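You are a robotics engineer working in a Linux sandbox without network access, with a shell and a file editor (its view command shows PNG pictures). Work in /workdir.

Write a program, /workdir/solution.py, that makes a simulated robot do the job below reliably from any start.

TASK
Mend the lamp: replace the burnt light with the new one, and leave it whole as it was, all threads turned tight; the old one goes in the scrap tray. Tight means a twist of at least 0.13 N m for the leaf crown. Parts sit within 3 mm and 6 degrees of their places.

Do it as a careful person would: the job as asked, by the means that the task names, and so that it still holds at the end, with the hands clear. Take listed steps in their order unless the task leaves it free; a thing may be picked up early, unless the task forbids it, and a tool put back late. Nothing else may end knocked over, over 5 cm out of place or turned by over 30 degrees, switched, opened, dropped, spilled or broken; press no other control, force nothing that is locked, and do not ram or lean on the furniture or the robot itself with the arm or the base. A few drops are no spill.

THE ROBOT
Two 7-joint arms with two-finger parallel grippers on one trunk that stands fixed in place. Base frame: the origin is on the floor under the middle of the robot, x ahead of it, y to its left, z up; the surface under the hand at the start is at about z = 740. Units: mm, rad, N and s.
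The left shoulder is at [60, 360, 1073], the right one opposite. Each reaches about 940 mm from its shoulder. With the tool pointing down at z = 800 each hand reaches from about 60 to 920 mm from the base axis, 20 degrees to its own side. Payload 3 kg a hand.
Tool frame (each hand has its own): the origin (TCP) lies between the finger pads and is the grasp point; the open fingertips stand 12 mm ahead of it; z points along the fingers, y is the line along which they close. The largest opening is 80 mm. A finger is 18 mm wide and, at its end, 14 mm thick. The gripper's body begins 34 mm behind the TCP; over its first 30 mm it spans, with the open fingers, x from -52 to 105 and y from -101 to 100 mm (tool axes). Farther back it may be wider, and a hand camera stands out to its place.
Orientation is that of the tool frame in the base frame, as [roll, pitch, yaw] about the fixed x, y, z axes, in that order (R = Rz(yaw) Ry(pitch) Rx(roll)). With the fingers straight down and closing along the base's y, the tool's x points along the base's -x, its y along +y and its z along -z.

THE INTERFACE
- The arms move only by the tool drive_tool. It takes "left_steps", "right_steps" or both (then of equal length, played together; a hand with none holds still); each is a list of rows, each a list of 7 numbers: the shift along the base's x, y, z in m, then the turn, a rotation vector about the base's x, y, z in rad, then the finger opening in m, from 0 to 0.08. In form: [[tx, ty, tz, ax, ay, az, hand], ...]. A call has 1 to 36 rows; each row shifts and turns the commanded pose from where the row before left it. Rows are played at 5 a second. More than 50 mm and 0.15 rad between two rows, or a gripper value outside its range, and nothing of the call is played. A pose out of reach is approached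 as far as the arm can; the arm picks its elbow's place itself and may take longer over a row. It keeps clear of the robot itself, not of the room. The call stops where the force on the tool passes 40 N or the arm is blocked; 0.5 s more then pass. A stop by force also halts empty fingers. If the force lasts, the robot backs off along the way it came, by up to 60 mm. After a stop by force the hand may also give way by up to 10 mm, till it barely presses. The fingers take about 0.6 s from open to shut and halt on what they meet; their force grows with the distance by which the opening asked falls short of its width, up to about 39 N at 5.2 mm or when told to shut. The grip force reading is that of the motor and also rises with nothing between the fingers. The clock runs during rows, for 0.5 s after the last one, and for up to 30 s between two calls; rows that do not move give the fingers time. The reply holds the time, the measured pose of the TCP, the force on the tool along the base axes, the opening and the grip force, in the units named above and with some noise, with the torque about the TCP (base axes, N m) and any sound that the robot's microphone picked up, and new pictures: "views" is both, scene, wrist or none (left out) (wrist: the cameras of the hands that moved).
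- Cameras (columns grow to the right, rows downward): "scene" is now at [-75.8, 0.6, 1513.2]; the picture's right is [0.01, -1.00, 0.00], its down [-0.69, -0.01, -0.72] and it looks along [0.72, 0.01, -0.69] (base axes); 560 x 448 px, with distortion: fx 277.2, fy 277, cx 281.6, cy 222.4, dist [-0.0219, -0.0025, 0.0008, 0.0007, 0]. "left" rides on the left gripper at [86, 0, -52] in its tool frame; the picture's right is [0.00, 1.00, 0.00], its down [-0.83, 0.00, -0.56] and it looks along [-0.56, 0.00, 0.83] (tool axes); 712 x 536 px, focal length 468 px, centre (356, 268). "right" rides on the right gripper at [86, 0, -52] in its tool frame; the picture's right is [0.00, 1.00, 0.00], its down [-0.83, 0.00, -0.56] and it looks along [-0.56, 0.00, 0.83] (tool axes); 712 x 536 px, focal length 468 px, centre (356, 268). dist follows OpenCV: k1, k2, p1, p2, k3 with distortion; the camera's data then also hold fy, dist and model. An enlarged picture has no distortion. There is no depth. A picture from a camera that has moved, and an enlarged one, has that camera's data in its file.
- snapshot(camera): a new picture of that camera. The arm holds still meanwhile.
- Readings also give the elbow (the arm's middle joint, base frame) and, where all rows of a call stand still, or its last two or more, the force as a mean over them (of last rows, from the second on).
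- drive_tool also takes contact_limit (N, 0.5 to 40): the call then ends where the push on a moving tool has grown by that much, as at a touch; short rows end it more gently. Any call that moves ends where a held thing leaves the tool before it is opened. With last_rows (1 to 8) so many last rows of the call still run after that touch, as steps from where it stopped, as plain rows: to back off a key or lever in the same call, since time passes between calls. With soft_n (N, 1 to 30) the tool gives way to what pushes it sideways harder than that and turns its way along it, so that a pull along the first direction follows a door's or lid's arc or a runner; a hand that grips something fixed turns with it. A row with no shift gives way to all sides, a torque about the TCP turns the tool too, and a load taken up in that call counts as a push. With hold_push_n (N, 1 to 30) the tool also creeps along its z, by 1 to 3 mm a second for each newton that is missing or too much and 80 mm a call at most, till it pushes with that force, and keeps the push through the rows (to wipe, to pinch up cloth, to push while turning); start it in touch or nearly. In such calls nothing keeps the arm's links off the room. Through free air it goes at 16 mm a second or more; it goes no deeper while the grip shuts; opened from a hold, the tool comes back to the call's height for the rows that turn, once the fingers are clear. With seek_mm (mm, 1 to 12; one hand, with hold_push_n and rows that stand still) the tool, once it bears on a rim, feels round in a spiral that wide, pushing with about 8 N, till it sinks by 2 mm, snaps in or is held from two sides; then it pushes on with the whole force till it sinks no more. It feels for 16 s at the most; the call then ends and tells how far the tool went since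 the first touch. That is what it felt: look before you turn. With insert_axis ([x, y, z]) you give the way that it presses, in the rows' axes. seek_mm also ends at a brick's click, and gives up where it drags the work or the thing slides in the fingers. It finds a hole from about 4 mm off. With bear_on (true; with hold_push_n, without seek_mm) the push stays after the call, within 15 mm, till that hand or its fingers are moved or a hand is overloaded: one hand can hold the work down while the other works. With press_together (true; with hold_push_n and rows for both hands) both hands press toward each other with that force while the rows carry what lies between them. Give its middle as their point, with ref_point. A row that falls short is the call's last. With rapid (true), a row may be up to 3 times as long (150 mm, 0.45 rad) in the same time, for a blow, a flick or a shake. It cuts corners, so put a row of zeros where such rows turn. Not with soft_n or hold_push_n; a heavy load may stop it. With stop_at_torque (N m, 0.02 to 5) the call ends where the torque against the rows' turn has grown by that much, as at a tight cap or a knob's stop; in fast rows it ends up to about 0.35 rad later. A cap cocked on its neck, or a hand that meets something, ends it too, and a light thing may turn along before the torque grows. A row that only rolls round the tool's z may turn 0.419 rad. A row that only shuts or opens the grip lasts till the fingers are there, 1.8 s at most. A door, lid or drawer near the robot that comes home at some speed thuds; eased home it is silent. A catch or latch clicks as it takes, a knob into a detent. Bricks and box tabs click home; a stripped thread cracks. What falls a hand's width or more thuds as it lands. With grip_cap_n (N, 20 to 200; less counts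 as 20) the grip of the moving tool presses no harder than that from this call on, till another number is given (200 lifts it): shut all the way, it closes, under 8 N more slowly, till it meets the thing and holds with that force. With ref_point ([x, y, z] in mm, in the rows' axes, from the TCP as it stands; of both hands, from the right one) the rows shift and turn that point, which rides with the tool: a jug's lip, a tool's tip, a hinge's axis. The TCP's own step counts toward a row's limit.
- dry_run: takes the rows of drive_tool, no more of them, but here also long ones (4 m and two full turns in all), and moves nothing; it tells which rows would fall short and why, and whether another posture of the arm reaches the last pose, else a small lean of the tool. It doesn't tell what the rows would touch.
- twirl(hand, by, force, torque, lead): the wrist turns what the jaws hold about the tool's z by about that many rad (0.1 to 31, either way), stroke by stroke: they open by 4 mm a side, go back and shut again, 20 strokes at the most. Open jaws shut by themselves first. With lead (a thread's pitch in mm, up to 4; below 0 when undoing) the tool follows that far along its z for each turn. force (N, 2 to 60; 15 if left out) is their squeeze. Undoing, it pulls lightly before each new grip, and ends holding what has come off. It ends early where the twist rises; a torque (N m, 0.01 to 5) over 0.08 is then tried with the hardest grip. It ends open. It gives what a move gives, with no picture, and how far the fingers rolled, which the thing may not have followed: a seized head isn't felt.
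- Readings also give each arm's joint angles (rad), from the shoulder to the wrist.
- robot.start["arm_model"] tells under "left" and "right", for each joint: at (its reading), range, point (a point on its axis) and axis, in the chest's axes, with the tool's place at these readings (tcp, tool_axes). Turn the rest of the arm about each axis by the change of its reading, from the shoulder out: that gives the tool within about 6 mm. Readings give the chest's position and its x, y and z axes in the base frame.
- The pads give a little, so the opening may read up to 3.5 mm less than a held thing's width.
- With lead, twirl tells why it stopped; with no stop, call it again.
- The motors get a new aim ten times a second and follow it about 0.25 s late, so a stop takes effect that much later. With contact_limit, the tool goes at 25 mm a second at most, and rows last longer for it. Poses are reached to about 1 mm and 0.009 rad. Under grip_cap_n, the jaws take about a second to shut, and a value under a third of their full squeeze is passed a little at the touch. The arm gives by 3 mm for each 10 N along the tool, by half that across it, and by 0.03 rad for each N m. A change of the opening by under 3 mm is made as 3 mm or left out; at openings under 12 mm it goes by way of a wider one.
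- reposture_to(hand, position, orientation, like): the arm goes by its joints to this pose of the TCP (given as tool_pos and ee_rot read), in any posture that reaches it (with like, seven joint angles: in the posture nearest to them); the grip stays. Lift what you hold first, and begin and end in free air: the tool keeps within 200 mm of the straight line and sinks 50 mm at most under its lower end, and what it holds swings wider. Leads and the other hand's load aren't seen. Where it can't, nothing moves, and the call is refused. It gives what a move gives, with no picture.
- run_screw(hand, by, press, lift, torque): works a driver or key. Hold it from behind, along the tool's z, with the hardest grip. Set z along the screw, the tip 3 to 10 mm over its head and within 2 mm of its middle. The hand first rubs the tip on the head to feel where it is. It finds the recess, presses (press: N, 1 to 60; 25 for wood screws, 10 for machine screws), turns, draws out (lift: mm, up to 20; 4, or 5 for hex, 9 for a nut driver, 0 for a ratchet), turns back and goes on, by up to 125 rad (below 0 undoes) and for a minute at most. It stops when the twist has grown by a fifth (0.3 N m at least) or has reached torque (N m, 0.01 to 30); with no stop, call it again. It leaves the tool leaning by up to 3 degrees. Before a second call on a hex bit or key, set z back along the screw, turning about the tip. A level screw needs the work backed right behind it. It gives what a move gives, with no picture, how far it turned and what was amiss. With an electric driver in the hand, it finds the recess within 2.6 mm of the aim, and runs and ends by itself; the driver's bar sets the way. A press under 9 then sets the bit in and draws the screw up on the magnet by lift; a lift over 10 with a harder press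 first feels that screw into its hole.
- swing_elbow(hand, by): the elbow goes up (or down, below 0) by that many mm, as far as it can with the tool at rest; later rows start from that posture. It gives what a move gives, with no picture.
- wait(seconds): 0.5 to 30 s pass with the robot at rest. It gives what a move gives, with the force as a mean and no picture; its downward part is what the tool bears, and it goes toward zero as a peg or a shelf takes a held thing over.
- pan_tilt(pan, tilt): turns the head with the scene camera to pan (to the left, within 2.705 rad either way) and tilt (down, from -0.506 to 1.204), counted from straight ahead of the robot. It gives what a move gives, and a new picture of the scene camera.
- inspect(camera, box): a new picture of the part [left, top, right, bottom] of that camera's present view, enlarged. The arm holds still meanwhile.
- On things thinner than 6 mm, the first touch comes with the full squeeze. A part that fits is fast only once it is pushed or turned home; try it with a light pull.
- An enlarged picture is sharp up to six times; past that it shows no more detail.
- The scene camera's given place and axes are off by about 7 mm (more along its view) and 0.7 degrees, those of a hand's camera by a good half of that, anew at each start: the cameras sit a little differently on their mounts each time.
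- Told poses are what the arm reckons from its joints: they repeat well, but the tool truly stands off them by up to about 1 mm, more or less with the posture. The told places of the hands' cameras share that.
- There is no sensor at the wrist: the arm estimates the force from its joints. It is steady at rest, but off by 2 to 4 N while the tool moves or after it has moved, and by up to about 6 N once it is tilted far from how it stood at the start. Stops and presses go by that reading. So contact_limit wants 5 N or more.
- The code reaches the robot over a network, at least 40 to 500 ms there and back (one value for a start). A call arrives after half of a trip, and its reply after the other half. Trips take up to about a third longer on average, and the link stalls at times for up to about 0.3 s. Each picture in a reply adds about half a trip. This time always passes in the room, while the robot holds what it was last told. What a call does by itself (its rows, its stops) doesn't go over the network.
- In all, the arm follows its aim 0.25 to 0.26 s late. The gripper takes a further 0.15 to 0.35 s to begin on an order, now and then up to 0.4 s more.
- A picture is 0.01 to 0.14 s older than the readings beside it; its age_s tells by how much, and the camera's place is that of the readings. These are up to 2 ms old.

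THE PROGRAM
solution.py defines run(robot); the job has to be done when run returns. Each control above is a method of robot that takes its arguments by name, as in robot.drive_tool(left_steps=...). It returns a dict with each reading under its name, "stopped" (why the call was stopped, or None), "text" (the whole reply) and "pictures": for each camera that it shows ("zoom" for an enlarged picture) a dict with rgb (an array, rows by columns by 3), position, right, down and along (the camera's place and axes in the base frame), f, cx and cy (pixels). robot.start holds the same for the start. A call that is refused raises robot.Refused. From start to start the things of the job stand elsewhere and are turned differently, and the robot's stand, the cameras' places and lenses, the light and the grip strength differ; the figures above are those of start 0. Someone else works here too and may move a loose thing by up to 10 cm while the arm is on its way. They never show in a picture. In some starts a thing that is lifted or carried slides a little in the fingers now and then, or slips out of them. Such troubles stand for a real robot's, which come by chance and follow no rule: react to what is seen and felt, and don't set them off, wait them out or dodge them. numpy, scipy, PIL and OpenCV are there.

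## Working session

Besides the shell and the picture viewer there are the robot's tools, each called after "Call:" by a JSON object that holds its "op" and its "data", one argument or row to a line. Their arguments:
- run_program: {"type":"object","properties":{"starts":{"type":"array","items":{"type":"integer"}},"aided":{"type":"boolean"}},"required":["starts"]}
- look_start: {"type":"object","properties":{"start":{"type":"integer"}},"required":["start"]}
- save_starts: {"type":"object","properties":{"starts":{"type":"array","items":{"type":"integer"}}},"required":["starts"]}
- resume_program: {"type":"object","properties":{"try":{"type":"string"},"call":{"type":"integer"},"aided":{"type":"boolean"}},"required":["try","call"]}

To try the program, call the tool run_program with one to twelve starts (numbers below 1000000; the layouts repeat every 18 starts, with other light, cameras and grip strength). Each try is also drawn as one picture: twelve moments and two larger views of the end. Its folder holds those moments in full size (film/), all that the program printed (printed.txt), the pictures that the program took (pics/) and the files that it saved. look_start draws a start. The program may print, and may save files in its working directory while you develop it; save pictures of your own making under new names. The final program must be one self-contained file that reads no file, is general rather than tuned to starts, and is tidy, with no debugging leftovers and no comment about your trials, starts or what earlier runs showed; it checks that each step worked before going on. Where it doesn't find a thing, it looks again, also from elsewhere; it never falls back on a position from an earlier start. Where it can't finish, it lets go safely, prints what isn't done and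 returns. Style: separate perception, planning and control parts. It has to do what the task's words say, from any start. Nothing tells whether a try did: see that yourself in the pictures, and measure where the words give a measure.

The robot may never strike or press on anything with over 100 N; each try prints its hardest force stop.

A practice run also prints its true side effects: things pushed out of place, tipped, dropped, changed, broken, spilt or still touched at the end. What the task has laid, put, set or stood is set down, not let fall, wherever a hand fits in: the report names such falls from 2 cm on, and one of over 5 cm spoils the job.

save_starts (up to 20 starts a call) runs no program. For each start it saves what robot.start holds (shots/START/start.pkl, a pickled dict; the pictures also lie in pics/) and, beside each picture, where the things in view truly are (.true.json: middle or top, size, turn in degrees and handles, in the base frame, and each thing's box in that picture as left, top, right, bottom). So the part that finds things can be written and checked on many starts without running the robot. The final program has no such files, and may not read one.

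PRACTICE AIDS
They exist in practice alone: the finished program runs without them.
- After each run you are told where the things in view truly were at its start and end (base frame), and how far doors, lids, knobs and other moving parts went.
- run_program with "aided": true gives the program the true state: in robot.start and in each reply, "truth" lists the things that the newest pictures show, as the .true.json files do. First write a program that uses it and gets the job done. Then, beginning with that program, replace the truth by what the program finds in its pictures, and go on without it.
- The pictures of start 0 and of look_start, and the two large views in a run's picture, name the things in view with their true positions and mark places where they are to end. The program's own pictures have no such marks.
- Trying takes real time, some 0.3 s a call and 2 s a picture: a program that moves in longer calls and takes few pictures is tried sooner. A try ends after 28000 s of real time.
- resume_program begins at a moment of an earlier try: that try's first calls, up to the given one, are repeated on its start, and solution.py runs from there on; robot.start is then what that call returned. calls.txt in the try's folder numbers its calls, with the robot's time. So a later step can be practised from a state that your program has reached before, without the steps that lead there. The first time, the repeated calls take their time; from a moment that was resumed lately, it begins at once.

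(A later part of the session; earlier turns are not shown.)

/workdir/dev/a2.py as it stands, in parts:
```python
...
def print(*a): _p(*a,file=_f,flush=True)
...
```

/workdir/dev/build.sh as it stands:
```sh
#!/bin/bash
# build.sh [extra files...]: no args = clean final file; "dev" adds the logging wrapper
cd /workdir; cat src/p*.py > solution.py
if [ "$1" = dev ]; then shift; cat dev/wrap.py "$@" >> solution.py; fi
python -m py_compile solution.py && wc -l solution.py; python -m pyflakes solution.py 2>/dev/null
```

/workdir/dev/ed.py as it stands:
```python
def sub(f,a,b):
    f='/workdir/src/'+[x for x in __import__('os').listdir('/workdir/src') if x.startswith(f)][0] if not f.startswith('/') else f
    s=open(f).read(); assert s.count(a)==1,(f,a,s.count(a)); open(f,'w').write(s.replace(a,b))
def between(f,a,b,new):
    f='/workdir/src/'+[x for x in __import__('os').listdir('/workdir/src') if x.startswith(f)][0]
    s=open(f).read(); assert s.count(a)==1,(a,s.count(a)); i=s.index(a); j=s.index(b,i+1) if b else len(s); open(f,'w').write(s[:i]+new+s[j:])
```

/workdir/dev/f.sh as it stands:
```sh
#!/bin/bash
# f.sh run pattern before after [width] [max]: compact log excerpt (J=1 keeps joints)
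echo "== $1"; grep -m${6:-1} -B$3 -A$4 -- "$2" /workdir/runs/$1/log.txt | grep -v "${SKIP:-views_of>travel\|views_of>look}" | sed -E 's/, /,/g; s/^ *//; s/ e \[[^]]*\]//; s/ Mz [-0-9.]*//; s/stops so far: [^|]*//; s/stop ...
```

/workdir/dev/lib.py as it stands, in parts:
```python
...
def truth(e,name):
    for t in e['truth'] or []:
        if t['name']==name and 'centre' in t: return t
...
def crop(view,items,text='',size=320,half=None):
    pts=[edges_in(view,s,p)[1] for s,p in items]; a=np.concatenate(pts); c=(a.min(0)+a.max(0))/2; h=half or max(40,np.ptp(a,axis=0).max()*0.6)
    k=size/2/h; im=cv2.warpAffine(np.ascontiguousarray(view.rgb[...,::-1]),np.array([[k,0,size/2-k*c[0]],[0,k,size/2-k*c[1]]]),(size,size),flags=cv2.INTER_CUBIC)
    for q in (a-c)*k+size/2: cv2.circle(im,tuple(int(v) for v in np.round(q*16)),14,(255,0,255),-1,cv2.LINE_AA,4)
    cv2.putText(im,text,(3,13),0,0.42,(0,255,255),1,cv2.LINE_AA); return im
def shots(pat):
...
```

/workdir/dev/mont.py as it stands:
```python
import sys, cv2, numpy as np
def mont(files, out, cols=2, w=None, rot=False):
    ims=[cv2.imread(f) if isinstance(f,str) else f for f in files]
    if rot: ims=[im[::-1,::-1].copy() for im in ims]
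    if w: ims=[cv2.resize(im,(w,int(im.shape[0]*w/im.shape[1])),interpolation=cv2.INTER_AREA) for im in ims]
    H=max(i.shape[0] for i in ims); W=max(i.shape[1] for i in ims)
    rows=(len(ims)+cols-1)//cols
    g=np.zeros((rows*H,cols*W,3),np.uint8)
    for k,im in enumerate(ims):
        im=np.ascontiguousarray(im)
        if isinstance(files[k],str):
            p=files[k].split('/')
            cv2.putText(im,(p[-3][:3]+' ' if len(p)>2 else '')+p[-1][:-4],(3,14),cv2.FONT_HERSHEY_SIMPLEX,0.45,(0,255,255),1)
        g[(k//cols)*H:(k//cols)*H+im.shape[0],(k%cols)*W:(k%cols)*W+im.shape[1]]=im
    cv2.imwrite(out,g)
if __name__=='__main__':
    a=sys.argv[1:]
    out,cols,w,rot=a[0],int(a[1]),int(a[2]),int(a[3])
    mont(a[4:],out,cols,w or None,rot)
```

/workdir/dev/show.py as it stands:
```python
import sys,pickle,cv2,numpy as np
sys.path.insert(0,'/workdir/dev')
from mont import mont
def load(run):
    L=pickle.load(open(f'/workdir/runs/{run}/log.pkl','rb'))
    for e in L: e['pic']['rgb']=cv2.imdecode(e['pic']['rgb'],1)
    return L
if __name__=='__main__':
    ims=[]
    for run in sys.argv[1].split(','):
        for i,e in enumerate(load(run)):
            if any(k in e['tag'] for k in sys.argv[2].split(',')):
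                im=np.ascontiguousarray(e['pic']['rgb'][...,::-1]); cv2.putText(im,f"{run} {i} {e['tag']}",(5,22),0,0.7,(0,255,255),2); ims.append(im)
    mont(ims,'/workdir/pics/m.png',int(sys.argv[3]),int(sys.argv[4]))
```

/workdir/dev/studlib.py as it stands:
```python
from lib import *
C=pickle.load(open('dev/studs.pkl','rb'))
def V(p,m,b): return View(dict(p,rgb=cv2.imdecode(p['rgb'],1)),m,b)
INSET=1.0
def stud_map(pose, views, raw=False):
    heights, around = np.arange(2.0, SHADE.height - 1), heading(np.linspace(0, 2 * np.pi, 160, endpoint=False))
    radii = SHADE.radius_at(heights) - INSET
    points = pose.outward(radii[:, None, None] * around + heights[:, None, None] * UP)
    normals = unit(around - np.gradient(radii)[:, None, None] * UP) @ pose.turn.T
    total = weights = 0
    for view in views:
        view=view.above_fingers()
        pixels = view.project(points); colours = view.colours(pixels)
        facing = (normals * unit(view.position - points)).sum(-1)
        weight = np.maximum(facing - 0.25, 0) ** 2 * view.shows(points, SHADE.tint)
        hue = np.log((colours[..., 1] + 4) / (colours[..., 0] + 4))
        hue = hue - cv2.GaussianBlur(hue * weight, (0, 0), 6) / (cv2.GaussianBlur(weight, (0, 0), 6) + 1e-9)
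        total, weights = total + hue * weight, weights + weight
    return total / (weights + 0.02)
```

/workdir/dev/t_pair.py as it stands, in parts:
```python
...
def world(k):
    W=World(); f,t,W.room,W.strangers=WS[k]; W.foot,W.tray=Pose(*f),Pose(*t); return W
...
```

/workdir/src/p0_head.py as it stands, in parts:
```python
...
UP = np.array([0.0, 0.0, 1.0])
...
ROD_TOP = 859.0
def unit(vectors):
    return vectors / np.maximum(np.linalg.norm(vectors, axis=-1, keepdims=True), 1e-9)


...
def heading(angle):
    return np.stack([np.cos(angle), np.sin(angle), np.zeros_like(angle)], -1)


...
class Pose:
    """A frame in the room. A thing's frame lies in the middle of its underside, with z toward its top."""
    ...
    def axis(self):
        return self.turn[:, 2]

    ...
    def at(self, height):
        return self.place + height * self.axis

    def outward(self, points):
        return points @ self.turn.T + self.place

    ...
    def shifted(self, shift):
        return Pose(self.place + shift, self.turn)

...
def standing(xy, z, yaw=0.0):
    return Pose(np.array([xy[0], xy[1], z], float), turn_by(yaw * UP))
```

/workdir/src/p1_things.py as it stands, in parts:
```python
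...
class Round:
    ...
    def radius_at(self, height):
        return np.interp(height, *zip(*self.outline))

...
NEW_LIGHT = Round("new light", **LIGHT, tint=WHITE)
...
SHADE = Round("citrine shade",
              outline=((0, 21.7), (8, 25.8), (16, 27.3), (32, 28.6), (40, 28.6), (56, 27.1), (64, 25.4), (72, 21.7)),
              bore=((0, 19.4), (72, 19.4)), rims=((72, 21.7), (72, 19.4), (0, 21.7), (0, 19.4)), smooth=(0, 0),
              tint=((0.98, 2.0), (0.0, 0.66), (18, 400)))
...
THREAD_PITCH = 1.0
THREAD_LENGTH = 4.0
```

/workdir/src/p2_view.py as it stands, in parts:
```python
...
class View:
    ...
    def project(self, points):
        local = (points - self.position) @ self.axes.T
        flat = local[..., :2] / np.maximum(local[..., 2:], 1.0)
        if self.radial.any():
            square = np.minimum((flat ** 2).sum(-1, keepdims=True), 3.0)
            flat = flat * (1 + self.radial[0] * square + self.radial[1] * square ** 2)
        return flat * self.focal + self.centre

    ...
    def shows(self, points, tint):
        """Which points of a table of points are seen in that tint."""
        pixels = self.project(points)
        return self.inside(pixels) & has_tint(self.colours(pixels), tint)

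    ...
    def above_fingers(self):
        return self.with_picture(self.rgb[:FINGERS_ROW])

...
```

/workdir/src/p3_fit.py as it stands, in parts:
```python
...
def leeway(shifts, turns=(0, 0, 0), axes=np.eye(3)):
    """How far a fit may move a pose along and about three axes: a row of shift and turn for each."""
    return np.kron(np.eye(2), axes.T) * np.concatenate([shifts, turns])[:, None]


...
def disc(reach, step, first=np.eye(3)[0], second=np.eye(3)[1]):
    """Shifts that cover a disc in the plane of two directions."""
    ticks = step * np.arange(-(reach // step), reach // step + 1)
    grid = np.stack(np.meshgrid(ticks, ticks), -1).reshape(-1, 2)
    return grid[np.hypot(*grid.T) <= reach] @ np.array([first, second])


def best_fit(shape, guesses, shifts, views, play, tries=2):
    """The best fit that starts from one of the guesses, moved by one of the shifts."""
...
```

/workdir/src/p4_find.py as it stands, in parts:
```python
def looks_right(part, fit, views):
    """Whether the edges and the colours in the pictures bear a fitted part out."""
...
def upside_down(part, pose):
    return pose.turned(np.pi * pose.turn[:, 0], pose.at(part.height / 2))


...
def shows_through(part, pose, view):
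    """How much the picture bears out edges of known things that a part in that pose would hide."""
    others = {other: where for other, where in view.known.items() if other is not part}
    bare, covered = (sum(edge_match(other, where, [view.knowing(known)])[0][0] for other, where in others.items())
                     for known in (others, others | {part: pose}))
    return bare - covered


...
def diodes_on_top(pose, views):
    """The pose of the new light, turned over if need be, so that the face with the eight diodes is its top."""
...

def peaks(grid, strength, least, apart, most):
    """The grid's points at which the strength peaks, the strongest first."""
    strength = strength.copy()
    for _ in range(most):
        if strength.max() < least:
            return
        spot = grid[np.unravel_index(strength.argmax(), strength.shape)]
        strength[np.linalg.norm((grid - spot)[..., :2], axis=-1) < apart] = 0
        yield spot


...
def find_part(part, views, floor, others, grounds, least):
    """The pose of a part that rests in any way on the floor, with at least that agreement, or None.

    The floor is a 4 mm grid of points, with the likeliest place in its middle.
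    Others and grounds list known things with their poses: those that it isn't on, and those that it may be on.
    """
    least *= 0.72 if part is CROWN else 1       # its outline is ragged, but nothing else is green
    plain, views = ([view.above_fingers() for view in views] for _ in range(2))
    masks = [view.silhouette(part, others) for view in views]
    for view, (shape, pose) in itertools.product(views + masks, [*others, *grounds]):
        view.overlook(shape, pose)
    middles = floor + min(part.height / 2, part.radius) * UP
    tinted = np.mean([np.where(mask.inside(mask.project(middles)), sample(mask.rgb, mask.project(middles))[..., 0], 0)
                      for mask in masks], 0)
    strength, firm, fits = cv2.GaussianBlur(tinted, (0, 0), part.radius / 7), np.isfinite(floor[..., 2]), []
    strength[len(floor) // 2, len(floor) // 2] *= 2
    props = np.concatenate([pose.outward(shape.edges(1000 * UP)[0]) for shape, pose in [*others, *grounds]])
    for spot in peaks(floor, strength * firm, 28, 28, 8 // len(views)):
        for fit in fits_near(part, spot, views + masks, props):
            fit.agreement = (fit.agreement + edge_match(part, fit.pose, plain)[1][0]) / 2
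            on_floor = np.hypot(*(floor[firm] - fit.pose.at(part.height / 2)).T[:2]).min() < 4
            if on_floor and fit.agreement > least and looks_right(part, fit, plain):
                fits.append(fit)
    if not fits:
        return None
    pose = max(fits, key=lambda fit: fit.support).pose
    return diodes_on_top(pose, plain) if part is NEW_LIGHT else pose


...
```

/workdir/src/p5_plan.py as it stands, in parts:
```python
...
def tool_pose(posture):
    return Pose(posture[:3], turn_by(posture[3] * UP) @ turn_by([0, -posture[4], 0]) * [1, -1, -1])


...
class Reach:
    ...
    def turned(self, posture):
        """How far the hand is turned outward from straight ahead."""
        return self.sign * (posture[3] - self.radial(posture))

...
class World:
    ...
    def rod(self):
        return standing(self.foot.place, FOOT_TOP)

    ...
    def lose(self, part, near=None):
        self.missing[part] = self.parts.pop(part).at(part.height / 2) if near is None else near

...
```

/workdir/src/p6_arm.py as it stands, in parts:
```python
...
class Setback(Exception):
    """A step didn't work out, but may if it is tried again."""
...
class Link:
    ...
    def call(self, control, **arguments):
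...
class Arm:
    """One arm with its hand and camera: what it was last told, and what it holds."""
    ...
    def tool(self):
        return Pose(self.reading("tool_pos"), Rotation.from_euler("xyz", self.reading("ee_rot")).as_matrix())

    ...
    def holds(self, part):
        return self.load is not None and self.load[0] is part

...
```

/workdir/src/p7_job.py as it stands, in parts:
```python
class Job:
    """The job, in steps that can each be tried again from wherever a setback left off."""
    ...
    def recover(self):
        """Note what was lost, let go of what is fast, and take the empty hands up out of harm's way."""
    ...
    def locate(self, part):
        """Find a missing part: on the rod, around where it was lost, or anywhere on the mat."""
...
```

View /workdir/pics/m.png

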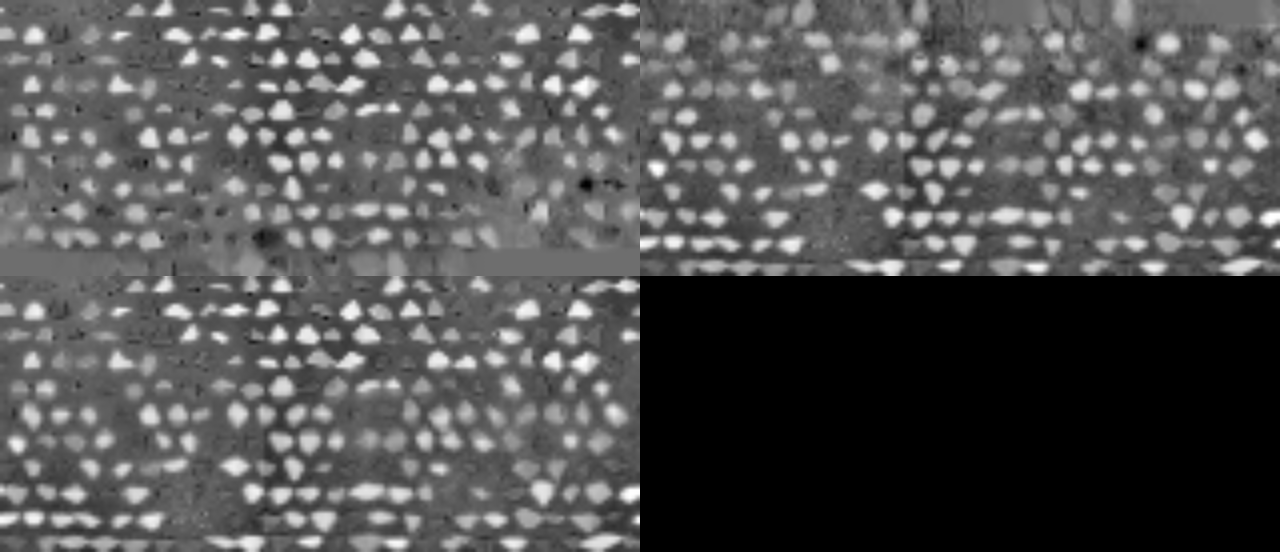

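```bash
cd /workdir && cat > dev/t_st6.py <<'EOF'
from studlib import *
full=pickle.load(open('dev/studmap.pkl','rb'))
N=80
rows=np.array([cv2.GaussianBlur(full,(1,5),1.2)[int(round(h-2))] for h in np.linspace(4,68,11)])
rows=(rows+0.5*np.roll(rows,1,1)+0.5*np.roll(rows,-1,1))[:,::2]/2
TH=0.05
STUDS=[''.join('#' if v>TH else '.' for v in r) for r in rows[::-1]]
def scores(pose, views, f0=0.2, pw=1, ins=0.5, dz=(-2,0,2)):
    pattern = np.array([[mark == "#" for mark in row] for row in STUDS[::-1]])
    heights, around = np.linspace(4, SHADE.height - 4, len(pattern)), heading(np.arange(N) * 2 * np.pi / N)
    radii = SHADE.radius_at(heights) - ins
    wall = pose.outward(radii[:, None, None] * around + heights[:, None, None] * UP)
    normals = unit(around - np.gradient(radii, heights)[:, None, None] * UP) @ pose.turn.T
    out=[]
    for d in dz:
        yellow = 0
        for view in views:
            points=wall+d*pose.axis
            weight = np.maximum((normals * unit(view.position - points)).sum(-1) - f0, 0)**pw * view.shows(points, SHADE.tint) + 1e-9
            colours = sum(view.colours(view.project(points + k * pose.axis)) for k in (-1,0,1))+4
            hue = colours[..., 1] / colours[..., 0]
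            yellow = yellow + weight * (hue - np.average(hue, weights=weight))
        out.append([max((np.roll(p, s, 1) * yellow).sum() for s in range(N))/np.linalg.norm(yellow)/pattern.std() for p in (pattern, pattern[::-1, ::-1])])
    return np.max(out,0)
CASES=[(c['run'],k['truth'] and k['truth']['tilt'],Pose(*k['pose']),[V(*p).above_fingers() for p in k['pics']]) for c in C for k in c['cases']]
if __name__=='__main__':
    print('\n'.join(STUDS))
    for kw in ({},dict(dz=(0,)),dict(f0=0.05),dict(f0=0.3),dict(pw=0.5),dict(ins=0),dict(ins=1.2)):
        R=np.array([(round(P.tilt/1.57),*scores(P,vs,**kw)) for _,_,P,vs in CASES]); print(kw)
        for nm,s in(('up',(R[:,0]==0)&(R[:,1]>R[:,2])),('inv',(R[:,0]==0)&(R[:,1]<R[:,2])),('ly',R[:,0]==1)):
            hi,lo=R[s,1:].max(1),R[s,1:].min(1); print('  ',nm,s.sum(),'best',np.sort(hi)[:4],'mean',hi.mean().round(2),'wrong max',lo.max().round(2),'ratio',np.sort(hi/lo)[:4])
EOF
cd dev && python t_st6.py
```

```text
.................#..##.........#..##.............##........##.............##.###
##.###.....#..##.....###..#.###.###........##..#...##.#..........###...###......
.......................##..##.....##..##.....###....##..#......##.....##......##
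...##.........###.#..............##.#..##..###........##.###.##.....###.###.....
.....##........................##.###.....#..##..#.............##..........#....
...##..##..#......##..##.#...##..#..##..#..........#..##..#...#...#..#...#..##..
..#.........##......#..##.........##..##..#...#..#..##..#...#..........#...#....
....#......#...#.....##.....###.....##.............#..##.........#...#..........
###..##..##.....###............##..#..##....####.##..#.............##..#..##..##
##.###.##.##...#..###...............##.###.....##..#......##.##..##......#......
........##...#.............######.....##.....##.###.....##.....###.......####...
{}
   up 22 best [ 9.22  9.3   9.59 10.2 ] mean 10.76 wrong max 5.65 ratio [1.94 1.97 1.99 2.07]
   inv 5 best [10.63 10.76 11.22 11.3 ] mean 11.08 wrong max 4.45 ratio [2.44 2.46 2.54 2.66]
   ly 16 best [ 9.75 10.63 10.92 11.16] mean 11.7 wrong max 6.44 ratio [1.78 2.03 2.16 2.16]
{'dz': (0,)}
   up 22 best [9.04 9.22 9.46 9.48] mean 10.51 wrong max 5.65 ratio [1.91 1.93 1.94 1.94]
   inv 5 best [10.63 10.76 11.22 11.3 ] mean 11.08 wrong max 4.29 ratio [2.64 2.74 2.81 2.84]
   ly 16 best [ 9.75 10.63 10.92 11.16] mean 11.7 wrong max 6.44 ratio [1.78 2.03 2.16 2.16]
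{'f0': 0.05}
   up 22 best [10.54 11.   11.06 11.21] mean 12.19 wrong max 5.6 ratio [2.18 2.19 2.23 2.3 ]
   inv 5 best [12.06 12.07 12.31 12.61] mean 12.42 wrong max 4.86 ratio [2.48 2.59 2.74 2.76]
   ly 16 best [10.27 11.05 11.51 11.51] mean 12.1 wrong max 6.51 ratio [1.79 2.1  2.15 2.19]
{'f0': 0.3}
   up 22 best [7.88 8.07 8.51 8.56] mean 9.47 wrong max 5.24 ratio [1.69 1.91 1.91 1.93]
   inv 5 best [9.41 9.53 9.94 9.96] mean 9.78 wrong max 4.66 ratio [2.13 2.14 2.34 2.41]
   ly 16 best [ 9.38 10.22 10.48 10.82] mean 11.36 wrong max 6.43 ratio [1.79 1.97 2.09 2.11]
{'pw': 0.5}
   up 22 best [10.02 10.29 10.41 10.87] mean 11.74 wrong max 5.84 ratio [2.   2.   2.1  2.13]
   inv 5 best [11.41 11.63 11.99 12.31] mean 11.95 wrong max 4.52 ratio [2.52 2.77 2.85 2.9 ]
   ly 16 best [10.32 11.24 11.51 11.63] mean 12.15 wrong max 6.42 ratio [1.77 2.13 2.15 2.16]
{'ins': 0}
   up 22 best [8.59 8.7  9.43 9.45] mean 10.1 wrong max 5.24 ratio [1.85 1.86 2.02 2.1 ]
   inv 5 best [10.26 10.36 10.37 10.54] mean 10.49 wrong max 4.26 ratio [2.43 2.57 2.7  2.78]
   ly 16 best [ 9.42  9.83  9.87 10.25] mean 10.93 wrong max 6.0 ratio [1.79 2.05 2.08 2.09]
{'ins': 1.2}
   up 22 best [ 9.41  9.71  9.75 10.41] mean 11.01 wrong max 5.66 ratio [1.99 1.99 2.1  2.17]
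   inv 5 best [10.13 10.47 10.68 10.78] mean 10.72 wrong max 5.23 ratio [2.   2.12 2.22 2.39]
   ly 16 best [ 9.83 11.24 11.36 11.39] mean 12.15 wrong max 6.53 ratio [1.81 1.91 2.17 2.17]
```

```bash
cd /workdir/dev && python - <<'EOF'
from ed import *
import t_st6
rows=',\n         '.join(f'"{r}"' for r in t_st6.STUDS)
sub('p1','''THREAD_LENGTH = 4.0
''',f'''THREAD_LENGTH = 4.0

# The shade's wall unrolled, from the top row down, with "#" where its studs are yellow and not orange.
STUDS = ({rows})
''')
sub('p4','''def peaks(grid, strength''','''def studs_upright(pose, views):
    """The pose of the shade, turned over if need be: only the order of its yellow studs tells its ends apart."""
    pattern = np.array([[mark == "#" for mark in row] for row in STUDS[::-1]])
    heights = np.linspace(4, SHADE.height - 4, len(pattern))
    radii, around = SHADE.radius_at(heights) - 0.7, heading(np.linspace(0, 2 * np.pi, pattern.shape[1], endpoint=False))
    wall = pose.outward(radii[:, None, None] * around + heights[:, None, None] * UP)
    normals = unit(around - np.gradient(radii, heights)[:, None, None] * UP) @ pose.turn.T

    def yellowness(view, points):
        facing = np.maximum((normals * unit(view.position - points)).sum(-1), 0) * view.shows(points, SHADE.tint) + 1e-9
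        colours = sum(view.colours(view.project(points + along * pose.axis)) + 4 for along in (-1, 0, 1))
        hue = colours[..., 1] / colours[..., 0]
        return facing * (hue - np.average(hue, weights=facing))

    seen = [sum(yellowness(view, wall + along * pose.axis) for view in views) for along in (-2, 0, 2)]
    upright, flipped = (max((np.roll(rows, spin, 1) * seen).sum((1, 2)).max() for spin in range(len(around)))
                        for rows in (pattern, pattern[::-1, ::-1]))
    return pose if upright >= flipped else upside_down(SHADE, pose)


def peaks(grid, strength''')
sub('p4','''    return diodes_on_top(pose, plain) if part is NEW_LIGHT else pose
''','''    if part is SHADE:
        return studs_upright(pose, plain)
    return diodes_on_top(pose, plain) if part is NEW_LIGHT else pose
''')
EOF
cat > t_st7.py <<'EOF'
from t_st6 import *
rng=np.random.default_rng(0)
print('truth',[(t,round(np.degrees(studs_upright(P,vs).tilt))) for _,t,P,vs in CASES if t in(0,180)])
t0=time.time(); print('same answer from a flipped guess',sum(studs_upright(P,vs).axis@studs_upright(upside_down(SHADE,P),vs).axis>0 for _,t,P,vs in CASES),(time.time()-t0)/86)
for e in (1,2,3):
    print(e,'mm off: wrong',sum(studs_upright(P,vs).axis@studs_upright(P.shifted(e*heading(rng.uniform(0,7))),vs).axis<0 for _,t,P,vs in CASES for k in range(6)),'of',6*len(CASES))
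EOF
python t_st7.py; cat drops.py forget.py; tail -8 wrap.py
```

```text
truth [(0, 0), (0, 0), (180, 180), (180, 180), (0, 0), (0, 0), (0, 0), (180, 180), (0, 0), (0, 0), (0, 0), (0, 0)]
same answer from a flipped guess 43 0.009975810383641443
1 mm off: wrong 0 of 258
2 mm off: wrong 0 of 258
3 mm off: wrong 16 of 258


# ---- development only: let go of parts on purpose, to practise the recovery ----
_follow=Arm.follow; _D={}
def _dropping(self,path):
    if not _D:
        _D['rng']=np.random.default_rng(int(self.first_picture['rgb'].sum())); _D['at']=set(_D['rng'].choice(12,2,replace=False)); _D['n']=0
    if self.load is not None and len(path)>4:
        _D['n']+=1
        if _D['n']-1 in _D['at']:
            k=int(_D['rng'].integers(1,len(path))); load,self.load=self.load,None
            rows=self.rows([tool_pose(p) for p in path[:k+3]][:34])[self.side+'_steps']
            for r in rows[-3:]: r[6]=(2*load[0].radius+6)/1000
            self.link.call('drive_tool',**{self.side+'_steps':rows+[[0]*6+[rows[-1][6]]]*2}); self.aim=self.tool
            self.link.call('drive_tool',**{self.side+'_steps':[[0]*7]})
            self.lost=(load[0],self.tool.place)
            raise Setback(f'the DROP {load[0].name} {self.tool.place.round().tolist()}')
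    return _follow(self,path)
Arm.follow=_dropping


# ---- development only: park parts close to the robot and forget them, to practise the search there ----
_spots=parking_spots; _G={}
def parking_spots(world,part,reaches,near,reserved):
    if not _G: _G['rng']=np.random.default_rng(int(_JOB[0].worker.first_picture['rgb'].sum())); _G['done']=set()
    good=_spots(world,part,reaches,near,reserved)
    if part in _G['done'] or part not in STACK: return good
    out=[]
    for _ in range(300):
        s=np.array([_G['rng'].uniform(400,520),_G['rng'].uniform(-330,480),TABLE_Z])
        others=[p.place for p in world.parts.values()]+[world.tray.place]
        if world.room_at(s)>40 and min(np.hypot(*(s-o)[:2]) for o in others)>150: out.append(s)
    return np.array(out[:6]+list(good))
_take=Job.take_off
def _forgetting(self,part):
    _take(self,part)
    if part not in _G['done']:
        _G['done'].add(part); was=self.world.parts[part]; self.world.lose(part); self.world.missing[part]=was.place+[*_G['rng'].uniform(-50,50,2),0]
        self.recover(); self.locate(part); now=self.world.parts[part]
        print('REFOUND',part.name.split()[1],was.place[:2].round().tolist(),round(float(np.linalg.norm(now.at(part.height/2)-was.at(part.height/2))),1),round(np.degrees(now.tilt)))
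Job.take_off=_forgetting
_init=Job.__init__
def _i(self,robot): _JOB[:]=[self]; _init(self,robot)
Job.__init__=_i
_run=run
def run(robot):
    try: _run(robot)
    except Exception: _w(_tb.format_exc()); _bi.print(_tb.format_exc()[-100:])
    finally: _pickle.dump(_LOG,open('log.pkl','wb'))
```

```bash
cd /workdir; cat > dev/shade.py <<'EOF'


# ---- development only: practise turning the shade over, and finding its top after a fall ----
_S={}; _follow=Arm.follow; _take=Job.take_off
def _dropping(self,path):
    if _S['mode']=='drop' and self.holds(SHADE) and len(path)>4 and max(p[2] for p in path)>900 and _S['left']:
        _S['left']-=1
        k=int(_S['rng'].integers(2,len(path)-1)); load,self.load=self.load,None
        rows=self.rows([tool_pose(p) for p in path[:k+3]][:34])[self.side+'_steps']
        for r in rows[-3:]: r[6]=(2*load[0].radius+6)/1000
        self.link.call('drive_tool',**{self.side+'_steps':rows+[[0]*6+[rows[-1][6]]]*2}); self.aim=self.tool
        self.link.call('drive_tool',**{self.side+'_steps':[[0]*7]})
        self.lost=(load[0],self.tool.place)
        raise Setback(f'the DROP {load[0].name}')
    return _follow(self,path)
Arm.follow=_dropping
def _forgetting(self,part):
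    _take(self,part)
    if _S['mode']=='flip' and part is SHADE and _S['left']:
        _S['left']=0; self.world.lose(part); self.recover(); self.locate(part)
Job.take_off=_forgetting
_su=studs_upright
def studs_upright(pose,views):
    r=_su(pose,views)
    if len(views)>1: print('TILT',round(np.degrees(r.tilt)),'true',_TR['citrine shade']['tilt'])
    return r
_run2=run
def run(robot):
    global STUDS
    _S['rng']=np.random.default_rng(int(robot.start['pictures']['left']['rgb'].sum())); _S['mode']=_S['rng'].choice(['flip','drop']); _S['left']=2
    if _S['mode']=='flip': STUDS=tuple(r[::-1] for r in STUDS[::-1])
    _bi.print(_S['mode'],end=': '); _run2(robot); _bi.print('END tilt',_TR['citrine shade']['tilt'])
EOF
dev/build.sh dev dev/shade.py; awk 'length>132' src/*.py
```

```text
2132 solution.py
```

Call:
{"op": "run_program", "data": {
  "starts": [310,311,312,313,314,315,316,317,318,319,320,321],
  "aided": true
}}

```text
start 310: the program ran to its end; ended at 744 s after 431 calls; force stops 0; side effects: none; picture: runs/050_start310/film.png
truly, at the start (base frame, mm): citrine shade middle [785.0, 160.0, 804.0], turned -90.0 degrees; brass collar middle [785.0, 160.0, 842.0], turned -90.0 degrees; new light middle [645.0, 48.0, 748.0], turned 108.0 degrees; leaf crown middle [785.0, 160.0, 871.0], turned -90.0 degrees; scrap tray top [775.0, -90.0, 744.0], turned -90.0 degrees; scrap tray middle [775.0, -90.0, 751.0], turned -90.0 degrees
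truly, at the end (base frame, mm): citrine shade middle [786.0, 158.0, 804.0], turned -9.0 degrees; brass collar middle [785.0, 159.0, 842.0], turned -91.0 degrees; leaf crown middle [785.0, 159.0, 871.0], turned 21.0 degrees; burnt light middle [776.0, -91.0, 752.0], turned -26.0 degrees; scrap tray top [776.0, -91.0, 744.0], turned -90.0 degrees
drop: 184 DROP citrine shade; 204 TILT 0 true 0; 348 new light isn't where it was; 467 DROP citrine shade; 486 TILT 90 true 90; 738 done: the lamp is mended; END tilt 0

start 311: the program ran to its end; ended at 688 s after 412 calls; force stops 0; side effects: none; picture: runs/050_start311/film.png
truly, at the start (base frame, mm): citrine shade middle [735.0, 110.0, 804.0], turned -90.0 degrees; brass collar middle [735.0, 110.0, 842.0], turned -90.0 degrees; new light middle [754.0, -18.0, 748.0], turned 24.0 degrees; leaf crown middle [735.0, 110.0, 871.0], turned -90.0 degrees; scrap tray top [725.0, -140.0, 744.0], turned -90.0 degrees; scrap tray middle [725.0, -140.0, 751.0], turned -90.0 degrees
truly, at the end (base frame, mm): citrine shade middle [736.0, 109.0, 804.0], turned 65.0 degrees; brass collar middle [735.0, 109.0, 842.0], turned -90.0 degrees; leaf crown middle [735.0, 110.0, 871.0], turned 16.0 degrees; burnt light middle [724.0, -141.0, 752.0], turned -8.0 degrees; scrap tray top [725.0, -140.0, 744.0], turned -90.0 degrees
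drop: 181 DROP citrine shade; 192 TILT 90 true 90; 433 DROP citrine shade; 442 TILT 0 true 0; 682 done: the lamp is mended; END tilt 0

start 312: the program ran to its end; ended at 672 s after 394 calls; force stops 1, the hardest at 40 N; side effects: none; picture: runs/050_start312/film.png
truly, at the start (base frame, mm): citrine shade middle [635.0, 160.0, 804.0], turned -90.0 degrees; brass collar middle [635.0, 160.0, 842.0], turned -90.0 degrees; new light middle [523.0, 114.0, 748.0], turned 66.0 degrees; leaf crown middle [635.0, 160.0, 871.0], turned -90.0 degrees; scrap tray top [519.0, -16.0, 744.0], turned -107.0 degrees; marble lamp foot middle [635.0, 160.0, 800.0], turned -90.0 degrees; scrap tray middle [519.0, -16.0, 751.0], turned -107.0 degrees; pineapple lamp leaflet middle [904.0, 232.0, 873.0], turned -87.0 degrees
truly, at the end (base frame, mm): citrine shade middle [635.0, 161.0, 804.0], turned 129.0 degrees; brass collar middle [635.0, 160.0, 842.0], turned -90.0 degrees; leaf crown middle [635.0, 160.0, 871.0], turned 10.0 degrees; burnt light middle [519.0, -15.0, 752.0], turned 4.0 degrees; scrap tray top [519.0, -16.0, 744.0], turned -107.0 degrees
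flip: 207 TILT 180 true 0; 667 done: the lamp is mended; END tilt 180

start 313: the program ran to its end; ended at 927 s after 466 calls; force stops 0; side effects: none; picture: runs/050_start313/film.png
truly, at the start (base frame, mm): citrine shade middle [685.0, 10.0, 804.0], turned -90.0 degrees; brass collar middle [685.0, 10.0, 842.0], turned -90.0 degrees; new light middle [596.0, 124.0, 748.0], turned -78.0 degrees; leaf crown middle [685.0, 10.0, 871.0], turned -90.0 degrees; scrap tray top [675.0, -240.0, 744.0], turned -90.0 degrees; scrap tray middle [675.0, -240.0, 751.0], turned -90.0 degrees; marble lamp foot middle [685.0, 10.0, 800.0], turned -90.0 degrees
truly, at the end (base frame, mm): citrine shade middle [686.0, 9.0, 804.0], turned 156.0 degrees; brass collar middle [685.0, 9.0, 842.0], turned -90.0 degrees; leaf crown middle [685.0, 10.0, 871.0], turned 19.0 degrees; burnt light middle [675.0, -239.0, 752.0], turned -82.0 degrees; scrap tray top [675.0, -240.0, 744.0], turned -90.0 degrees
drop: 232 DROP citrine shade; 253 TILT 0 true 0; 529 DROP citrine shade; 546 TILT 180 true 180; 591 citrine shade isn't where it was; 628 TILT 90 true 90; 920 done: the lamp is mended; END tilt 0

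start 314: the program ran to its end; ended at 913 s after 453 calls; force stops 0; side effects: none; picture: runs/050_start314/film.png
truly, at the start (base frame, mm): citrine shade middle [635.0, 160.0, 804.0], turned -90.0 degrees; brass collar middle [635.0, 160.0, 842.0], turned -90.0 degrees; new light middle [675.0, 40.0, 748.0], turned -130.0 degrees; leaf crown middle [635.0, 160.0, 871.0], turned -90.0 degrees; scrap tray top [598.0, -68.0, 744.0], turned 178.0 degrees; marble lamp foot middle [635.0, 160.0, 800.0], turned -90.0 degrees; scrap tray middle [598.0, -68.0, 751.0], turned 178.0 degrees
truly, at the end (base frame, mm): citrine shade middle [635.0, 160.0, 804.0], turned 45.0 degrees; brass collar middle [635.0, 160.0, 842.0], turned -93.0 degrees; leaf crown middle [635.0, 160.0, 871.0], turned 16.0 degrees; burnt light middle [598.0, -69.0, 752.0], turned 92.0 degrees; scrap tray top [598.0, -69.0, 744.0], turned 178.0 degrees
drop: 223 DROP citrine shade; 240 TILT 90 true 90; 275 citrine shade slipped out of the hand; 310 TILT 90 true 90; 584 citrine shade isn't where it was; 601 TILT 0 true 0; 628 DROP citrine shade; 644 TILT 0 true 0; 907 done: the lamp is mended; END tilt 0

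start 315: the program ran to its end; ended at 889 s after 525 calls; force stops 0; side effects: none; picture: runs/050_start315/film.png
truly, at the start (base frame, mm): citrine shade middle [735.0, 110.0, 804.0], turned -90.0 degrees; brass collar middle [735.0, 110.0, 842.0], turned -90.0 degrees; new light middle [821.0, 6.0, 748.0], turned -62.0 degrees; leaf crown middle [735.0, 110.0, 871.0], turned -90.0 degrees; scrap tray top [704.0, -53.0, 744.0], turned -89.0 degrees; scrap tray middle [704.0, -53.0, 751.0], turned -89.0 degrees; marble lamp foot middle [735.0, 110.0, 800.0], turned -90.0 degrees
truly, at the end (base frame, mm): citrine shade middle [735.0, 109.0, 804.0], turned 8.0 degrees; brass collar middle [735.0, 109.0, 842.0], turned -91.0 degrees; leaf crown middle [735.0, 110.0, 871.0], turned 17.0 degrees; burnt light middle [694.0, -64.0, 752.0], turned -5.0 degrees; scrap tray top [704.0, -53.0, 744.0], turned -89.0 degrees
drop: 192 DROP citrine shade; 246 TILT 90 true 90; 296 citrine shade has moved; 322 citrine shade has moved; 596 DROP citrine shade; 615 TILT 0 true 0; 884 done: the lamp is mended; END tilt 0

start 316: the program ran to its end; ended at 1015 s after 501 calls; force stops 0; side effects: none; picture: runs/050_start316/film.png
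truly, at the start (base frame, mm): citrine shade middle [785.0, 160.0, 804.0], turned -90.0 degrees; brass collar middle [785.0, 160.0, 842.0], turned -90.0 degrees; new light middle [835.0, 42.0, 748.0], turned -44.0 degrees; leaf crown middle [785.0, 160.0, 871.0], turned -90.0 degrees; scrap tray top [676.0, -25.0, 744.0], turned -130.0 degrees; marble lamp foot middle [785.0, 160.0, 800.0], turned -90.0 degrees; scrap tray middle [676.0, -25.0, 751.0], turned -130.0 degrees
truly, at the end (base frame, mm): citrine shade middle [785.0, 160.0, 804.0], turned -139.0 degrees; brass collar middle [785.0, 159.0, 842.0], turned -91.0 degrees; leaf crown middle [785.0, 160.0, 871.0], turned 22.0 degrees; burnt light middle [676.0, -25.0, 752.0], turned -26.0 degrees; scrap tray top [676.0, -25.0, 744.0], turned -130.0 degrees
flip: 251 TILT 180 true 0; 532 citrine shade has moved; 548 citrine shade has moved; 1008 done: the lamp is mended; END tilt 180

start 317: the program ran to its end; ended at 1022 s after 520 calls; force stops 0; side effects: none; picture: runs/050_start317/film.png
truly, at the start (base frame, mm): citrine shade middle [785.0, 10.0, 804.0], turned -90.0 degrees; brass collar middle [785.0, 10.0, 842.0], turned -90.0 degrees; new light middle [654.0, -220.0, 748.0], turned -146.0 degrees; leaf crown middle [785.0, 10.0, 871.0], turned -90.0 degrees; scrap tray top [807.0, -127.0, 744.0], turned -109.0 degrees; marble lamp foot middle [785.0, 10.0, 800.0], turned -90.0 degrees
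truly, at the end (base frame, mm): citrine shade middle [786.0, 9.0, 804.0], turned -23.0 degrees; brass collar middle [785.0, 9.0, 842.0], turned -90.0 degrees; leaf crown middle [785.0, 10.0, 871.0], turned 16.0 degrees; burnt light middle [808.0, -128.0, 752.0], turned 2.0 degrees; scrap tray top [807.0, -127.0, 744.0], turned -109.0 degrees
drop: 221 DROP citrine shade; 240 TILT 0 true 0; 399 setback: there is no room to set the burnt light d; 461 burnt light isn't where it was; 693 DROP citrine shade; 714 TILT 90 true 90; 1016 done: the lamp is mended; END tilt 0

start 318: the program ran to its end; ended at 738 s after 429 calls; force stops 0; side effects: none; picture: runs/050_start318/film.png
truly, at the start (base frame, mm): citrine shade middle [735.0, 60.0, 804.0], turned -90.0 degrees; brass collar middle [735.0, 60.0, 842.0], turned -90.0 degrees; new light middle [714.0, -68.0, 748.0], turned -120.0 degrees; leaf crown middle [735.0, 60.0, 871.0], turned -90.0 degrees; scrap tray top [669.0, -157.0, 744.0], turned -1.0 degrees; scrap tray middle [669.0, -157.0, 751.0], turned -1.0 degrees; marble lamp foot middle [735.0, 60.0, 800.0], turned -90.0 degrees
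truly, at the end (base frame, mm): citrine shade middle [735.0, 60.0, 804.0], turned 54.0 degrees; brass collar middle [736.0, 59.0, 842.0], turned -93.0 degrees; leaf crown middle [735.0, 60.0, 871.0], turned 14.0 degrees; burnt light middle [671.0, -159.0, 752.0], turned -25.0 degrees; scrap tray top [670.0, -158.0, 744.0], turned -1.0 degrees
flip: 208 TILT 180 true 0; 462 citrine shade has moved; 732 done: the lamp is mended; END tilt 180

start 319: the program ran to its end; ended at 970 s after 527 calls; force stops 0; side effects: none; picture: runs/050_start319/film.png
truly, at the start (base frame, mm): citrine shade middle [635.0, 160.0, 804.0], turned -90.0 degrees; brass collar middle [635.0, 160.0, 842.0], turned -90.0 degrees; new light middle [687.0, 60.0, 748.0], turned 112.0 degrees; leaf crown middle [635.0, 160.0, 871.0], turned -90.0 degrees; scrap tray top [508.0, 22.0, 744.0], turned 142.0 degrees; scrap tray middle [508.0, 22.0, 751.0], turned 142.0 degrees; marble lamp foot middle [635.0, 160.0, 800.0], turned -90.0 degrees
truly, at the end (base frame, mm): citrine shade middle [636.0, 159.0, 804.0], turned 163.0 degrees; brass collar middle [636.0, 159.0, 842.0], turned -96.0 degrees; leaf crown middle [635.0, 160.0, 871.0], turned 16.0 degrees; burnt light middle [501.0, 21.0, 752.0], turned 47.0 degrees; scrap tray top [492.0, 18.0, 744.0], turned 138.0 degrees
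drop: 196 citrine shade slipped out of the hand; 228 DROP citrine shade; 255 TILT 0 true 0; 510 DROP citrine shade; 536 TILT 90 true 90; 564 citrine shade slipped out of the hand; 589 TILT 90 true 90; 675 citrine shade has slid too far in the fingers; 964 done: the lamp is mended; END tilt 0

start 320: the program ran to its end; ended at 1856 s after 866 calls; force stops 0; side effects: none; picture: runs/050_start320/film.png
truly, at the start (base frame, mm): citrine shade middle [785.0, 60.0, 804.0], turned -90.0 degrees; brass collar middle [785.0, 60.0, 842.0], turned -90.0 degrees; new light middle [659.0, -77.0, 748.0], turned 96.0 degrees; leaf crown middle [785.0, 60.0, 871.0], turned -90.0 degrees; scrap tray top [775.0, -190.0, 744.0], turned -90.0 degrees; marble lamp foot middle [785.0, 60.0, 800.0], turned -90.0 degrees
truly, at the end (base frame, mm): frosted diffuser middle [784.0, 59.0, 798.0], turned -121.0 degrees; citrine shade middle [800.0, 58.0, 852.0], turned -145.0 degrees; brass collar middle [611.0, 68.0, 747.0], turned -101.0 degrees; new light middle [659.0, -77.0, 748.0], turned 96.0 degrees; leaf crown middle [682.0, 189.0, 762.0], turned 154.0 degrees; scrap tray top [775.0, -190.0, 744.0], turned -90.0 degrees
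drop: 214 DROP citrine shade; 405 citrine shade isn't to be seen; 588 citrine shade isn't to be seen; 1851 not done: take off the citrine shade; take off the frosted d; END tilt 26

start 321: the program ran to its end; ended at 864 s after 468 calls; force stops 0; side effects: none; picture: runs/050_start321/film.png
truly, at the start (base frame, mm): citrine shade middle [785.0, 160.0, 804.0], turned -90.0 degrees; brass collar middle [785.0, 160.0, 842.0], turned -90.0 degrees; new light middle [656.0, 30.0, 748.0], turned 108.0 degrees; leaf crown middle [785.0, 160.0, 871.0], turned -90.0 degrees; scrap tray top [824.0, -50.0, 744.0], turned 124.0 degrees; marble lamp foot middle [785.0, 160.0, 800.0], turned -90.0 degrees
truly, at the end (base frame, mm): citrine shade middle [785.0, 158.0, 804.0], turned 118.0 degrees; brass collar middle [785.0, 159.0, 842.0], turned -91.0 degrees; leaf crown middle [785.0, 160.0, 871.0], turned 25.0 degrees; burnt light middle [825.0, -53.0, 752.0], turned -22.0 degrees; scrap tray top [825.0, -51.0, 744.0], turned 124.0 degrees
drop: 197 DROP citrine shade; 218 TILT 0 true 0; 242 citrine shade slipped out of the hand; 263 TILT 91 true 90; 294 citrine shade slipped out of the hand; 313 TILT 90 true 90; 584 DROP citrine shade; 610 TILT 0 true 0; 858 done: the lamp is mended; END tilt 0
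```

```bash
cd /workdir; dev/f.sh 050_start320 "SEE find_on_rod citrine" 2 0 150 3; grep -m3 "look_at_lamp" runs/050_start320/log.txt; dev/f.sh 050_start312 "bear_down" 2 14 190 1; cat > dev/t_ask.py <<'EOF'
from lib import *
ims=[]
for e in shots('050_start320'):
    if 'look_at_lamp' in e['tag']:
        v=e['view']; rod=standing(e['foot'].place,768); part=SHADE; upright=standing(rod.place,768); print(truth(e,SHADE.name))
        rises = np.arange(0, ROD_TOP - part.seat + 1)[:, None, None] * UP
        fit = best_fit(part, [upright], (disc(4.3, 0.7) + rises).reshape(-1, 3), [v], leeway((2, 2, 2), (0.005, 0.005, 0)))
        guesses = [upright.turned(tilt, upright.place) for tilt in disc(0.56, 0.135)]
        ask = best_fit(part, guesses, (disc(12, 2) + rises[-round(part.height) - 3::2]).reshape(-1, 3), [v], leeway((3, 3, 3), (0.08, 0.08, 0)), 4)
        for f in(fit,ask): print(f.pose.place,f.pose.at(36),np.degrees(f.pose.tilt),f.support,f.agreement,looks_right(part,f,[v]),shows_through(part,f.pose,v)); ims.append(crop(v,[(part,f.pose)],size=420))
        break
mont(ims,'pics/m.png',2)
EOF
cd dev && python t_ask.py && echo ok
```

```text
== 050_start320
== 050_start312
#179 271 r pull_light>feel [657.1,91.1,782.7] 0.66 0.796 F [3.0,0.8,1.5] g 80.0 row 7: TOUCHQ [0.37,1.007,0.223,1.375,-2.347,0.017,-1.047] [342.9,-231.1,1174.0]
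#180 272 r pull_light>feel [657.4,91.1,782.4] 0.66 0.801 F [3.2,0.3,0.1] g 80.0 row 4: TOUCHQ [0.356,1.012,0.243,1.375,-2.367,0.024,-1.038] [343.9,-233.1,1173.0]
#181 276 r pull_light>bear_down [658.8,92.9,781.3] 0.66 0.813 F [1.9,0.9,24.3] g 80.0 right_still pressing with: 24
#182 277 l pull_light>strain [635.1,163.4,785.2] -1.63 0.719 F [6.3,0.3,-2.2] g 26.7 right_still pressing with: 24
#183 278 l pull_light>strain [635.0,163.4,785.2] -1.63 0.719 F [8.0,0.0,-7.2] g 26.7 right_still pressing with: 24
#184 279 l pull_light>strain [635.0,163.4,785.2] -1.63 0.717 F [8.8,0.0,-9.7] g 26.7 right_still pressing with: 24
#185 281 l pull_light>strain [634.6,163.3,791.8] -1.63 0.719 F [3.2,-0.1,0.3] g 26.7 right_still pressing with: 24 | heard: pop
#186 282 l pull_light>tug [635.2,163.1,796.2] -1.63 0.719 F [2.9,-0.2,-1.0] g 26.7 right_still pressing with: 24
#187 283 r pull_light>rise_off [658.3,93.7,781.3] 0.66 0.808 F [2.3,1.2,-0.5] g 80.0 | row 2: the force on the tool passed its limit at 40 N (the readings are from
#188 285 r pick>pull_light [603.7,49.3,840.8] 0.66 0.806 F [1.9,0.7,-2.4] g 80.0 
#190 289 r travel>go [399.1,-501.5,1090.1] -1.2 0.002 F [0.4,2.3,-1.5] g 80.0 
#191 290 l lift>unthread [635.4,163.4,796.7] -1.63 0.719 F [1.4,-0.2,0.0] g 26.7 
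#192 294 l unthread>feel [634.9,163.2,889.4] -1.63 0.719 F [2.3,0.3,-1.0] g 26.7 
#193 PIC 32 scrap>lift>unthread>look_in_hand>look
SEE pose_in_hand burnt light [634.5,160.3,871.5] tilt 0.1  ERR [-0.5,0.3] z 872.0 tilt 0 ag [0.67] 0.6s
SEE sight_foot lamp foot [634.4,160.5,740.0] tilt 0.0  ERR [-0.6,0.5] z 740.0 tilt 0 ag [] 0.1s
#195 303 l travel>go [515.7,-14.3,889.0] 0.02 0.719 F [2.4,-0.7,2.0] g 26.7 Traceback (most recent call last):
  File "/workdir/dev/t_ask.py", line 12, in <module>
    mont(ims,'pics/m.png',2)
    ~~~~^^^^^^^^^^^^^^^^^^^^
  File "/workdir/dev/mont.py", line 6, in mont
    H=max(i.shape[0] for i in ims); W=max(i.shape[1] for i in ims)
ValueError: max() iterable argument is empty
```

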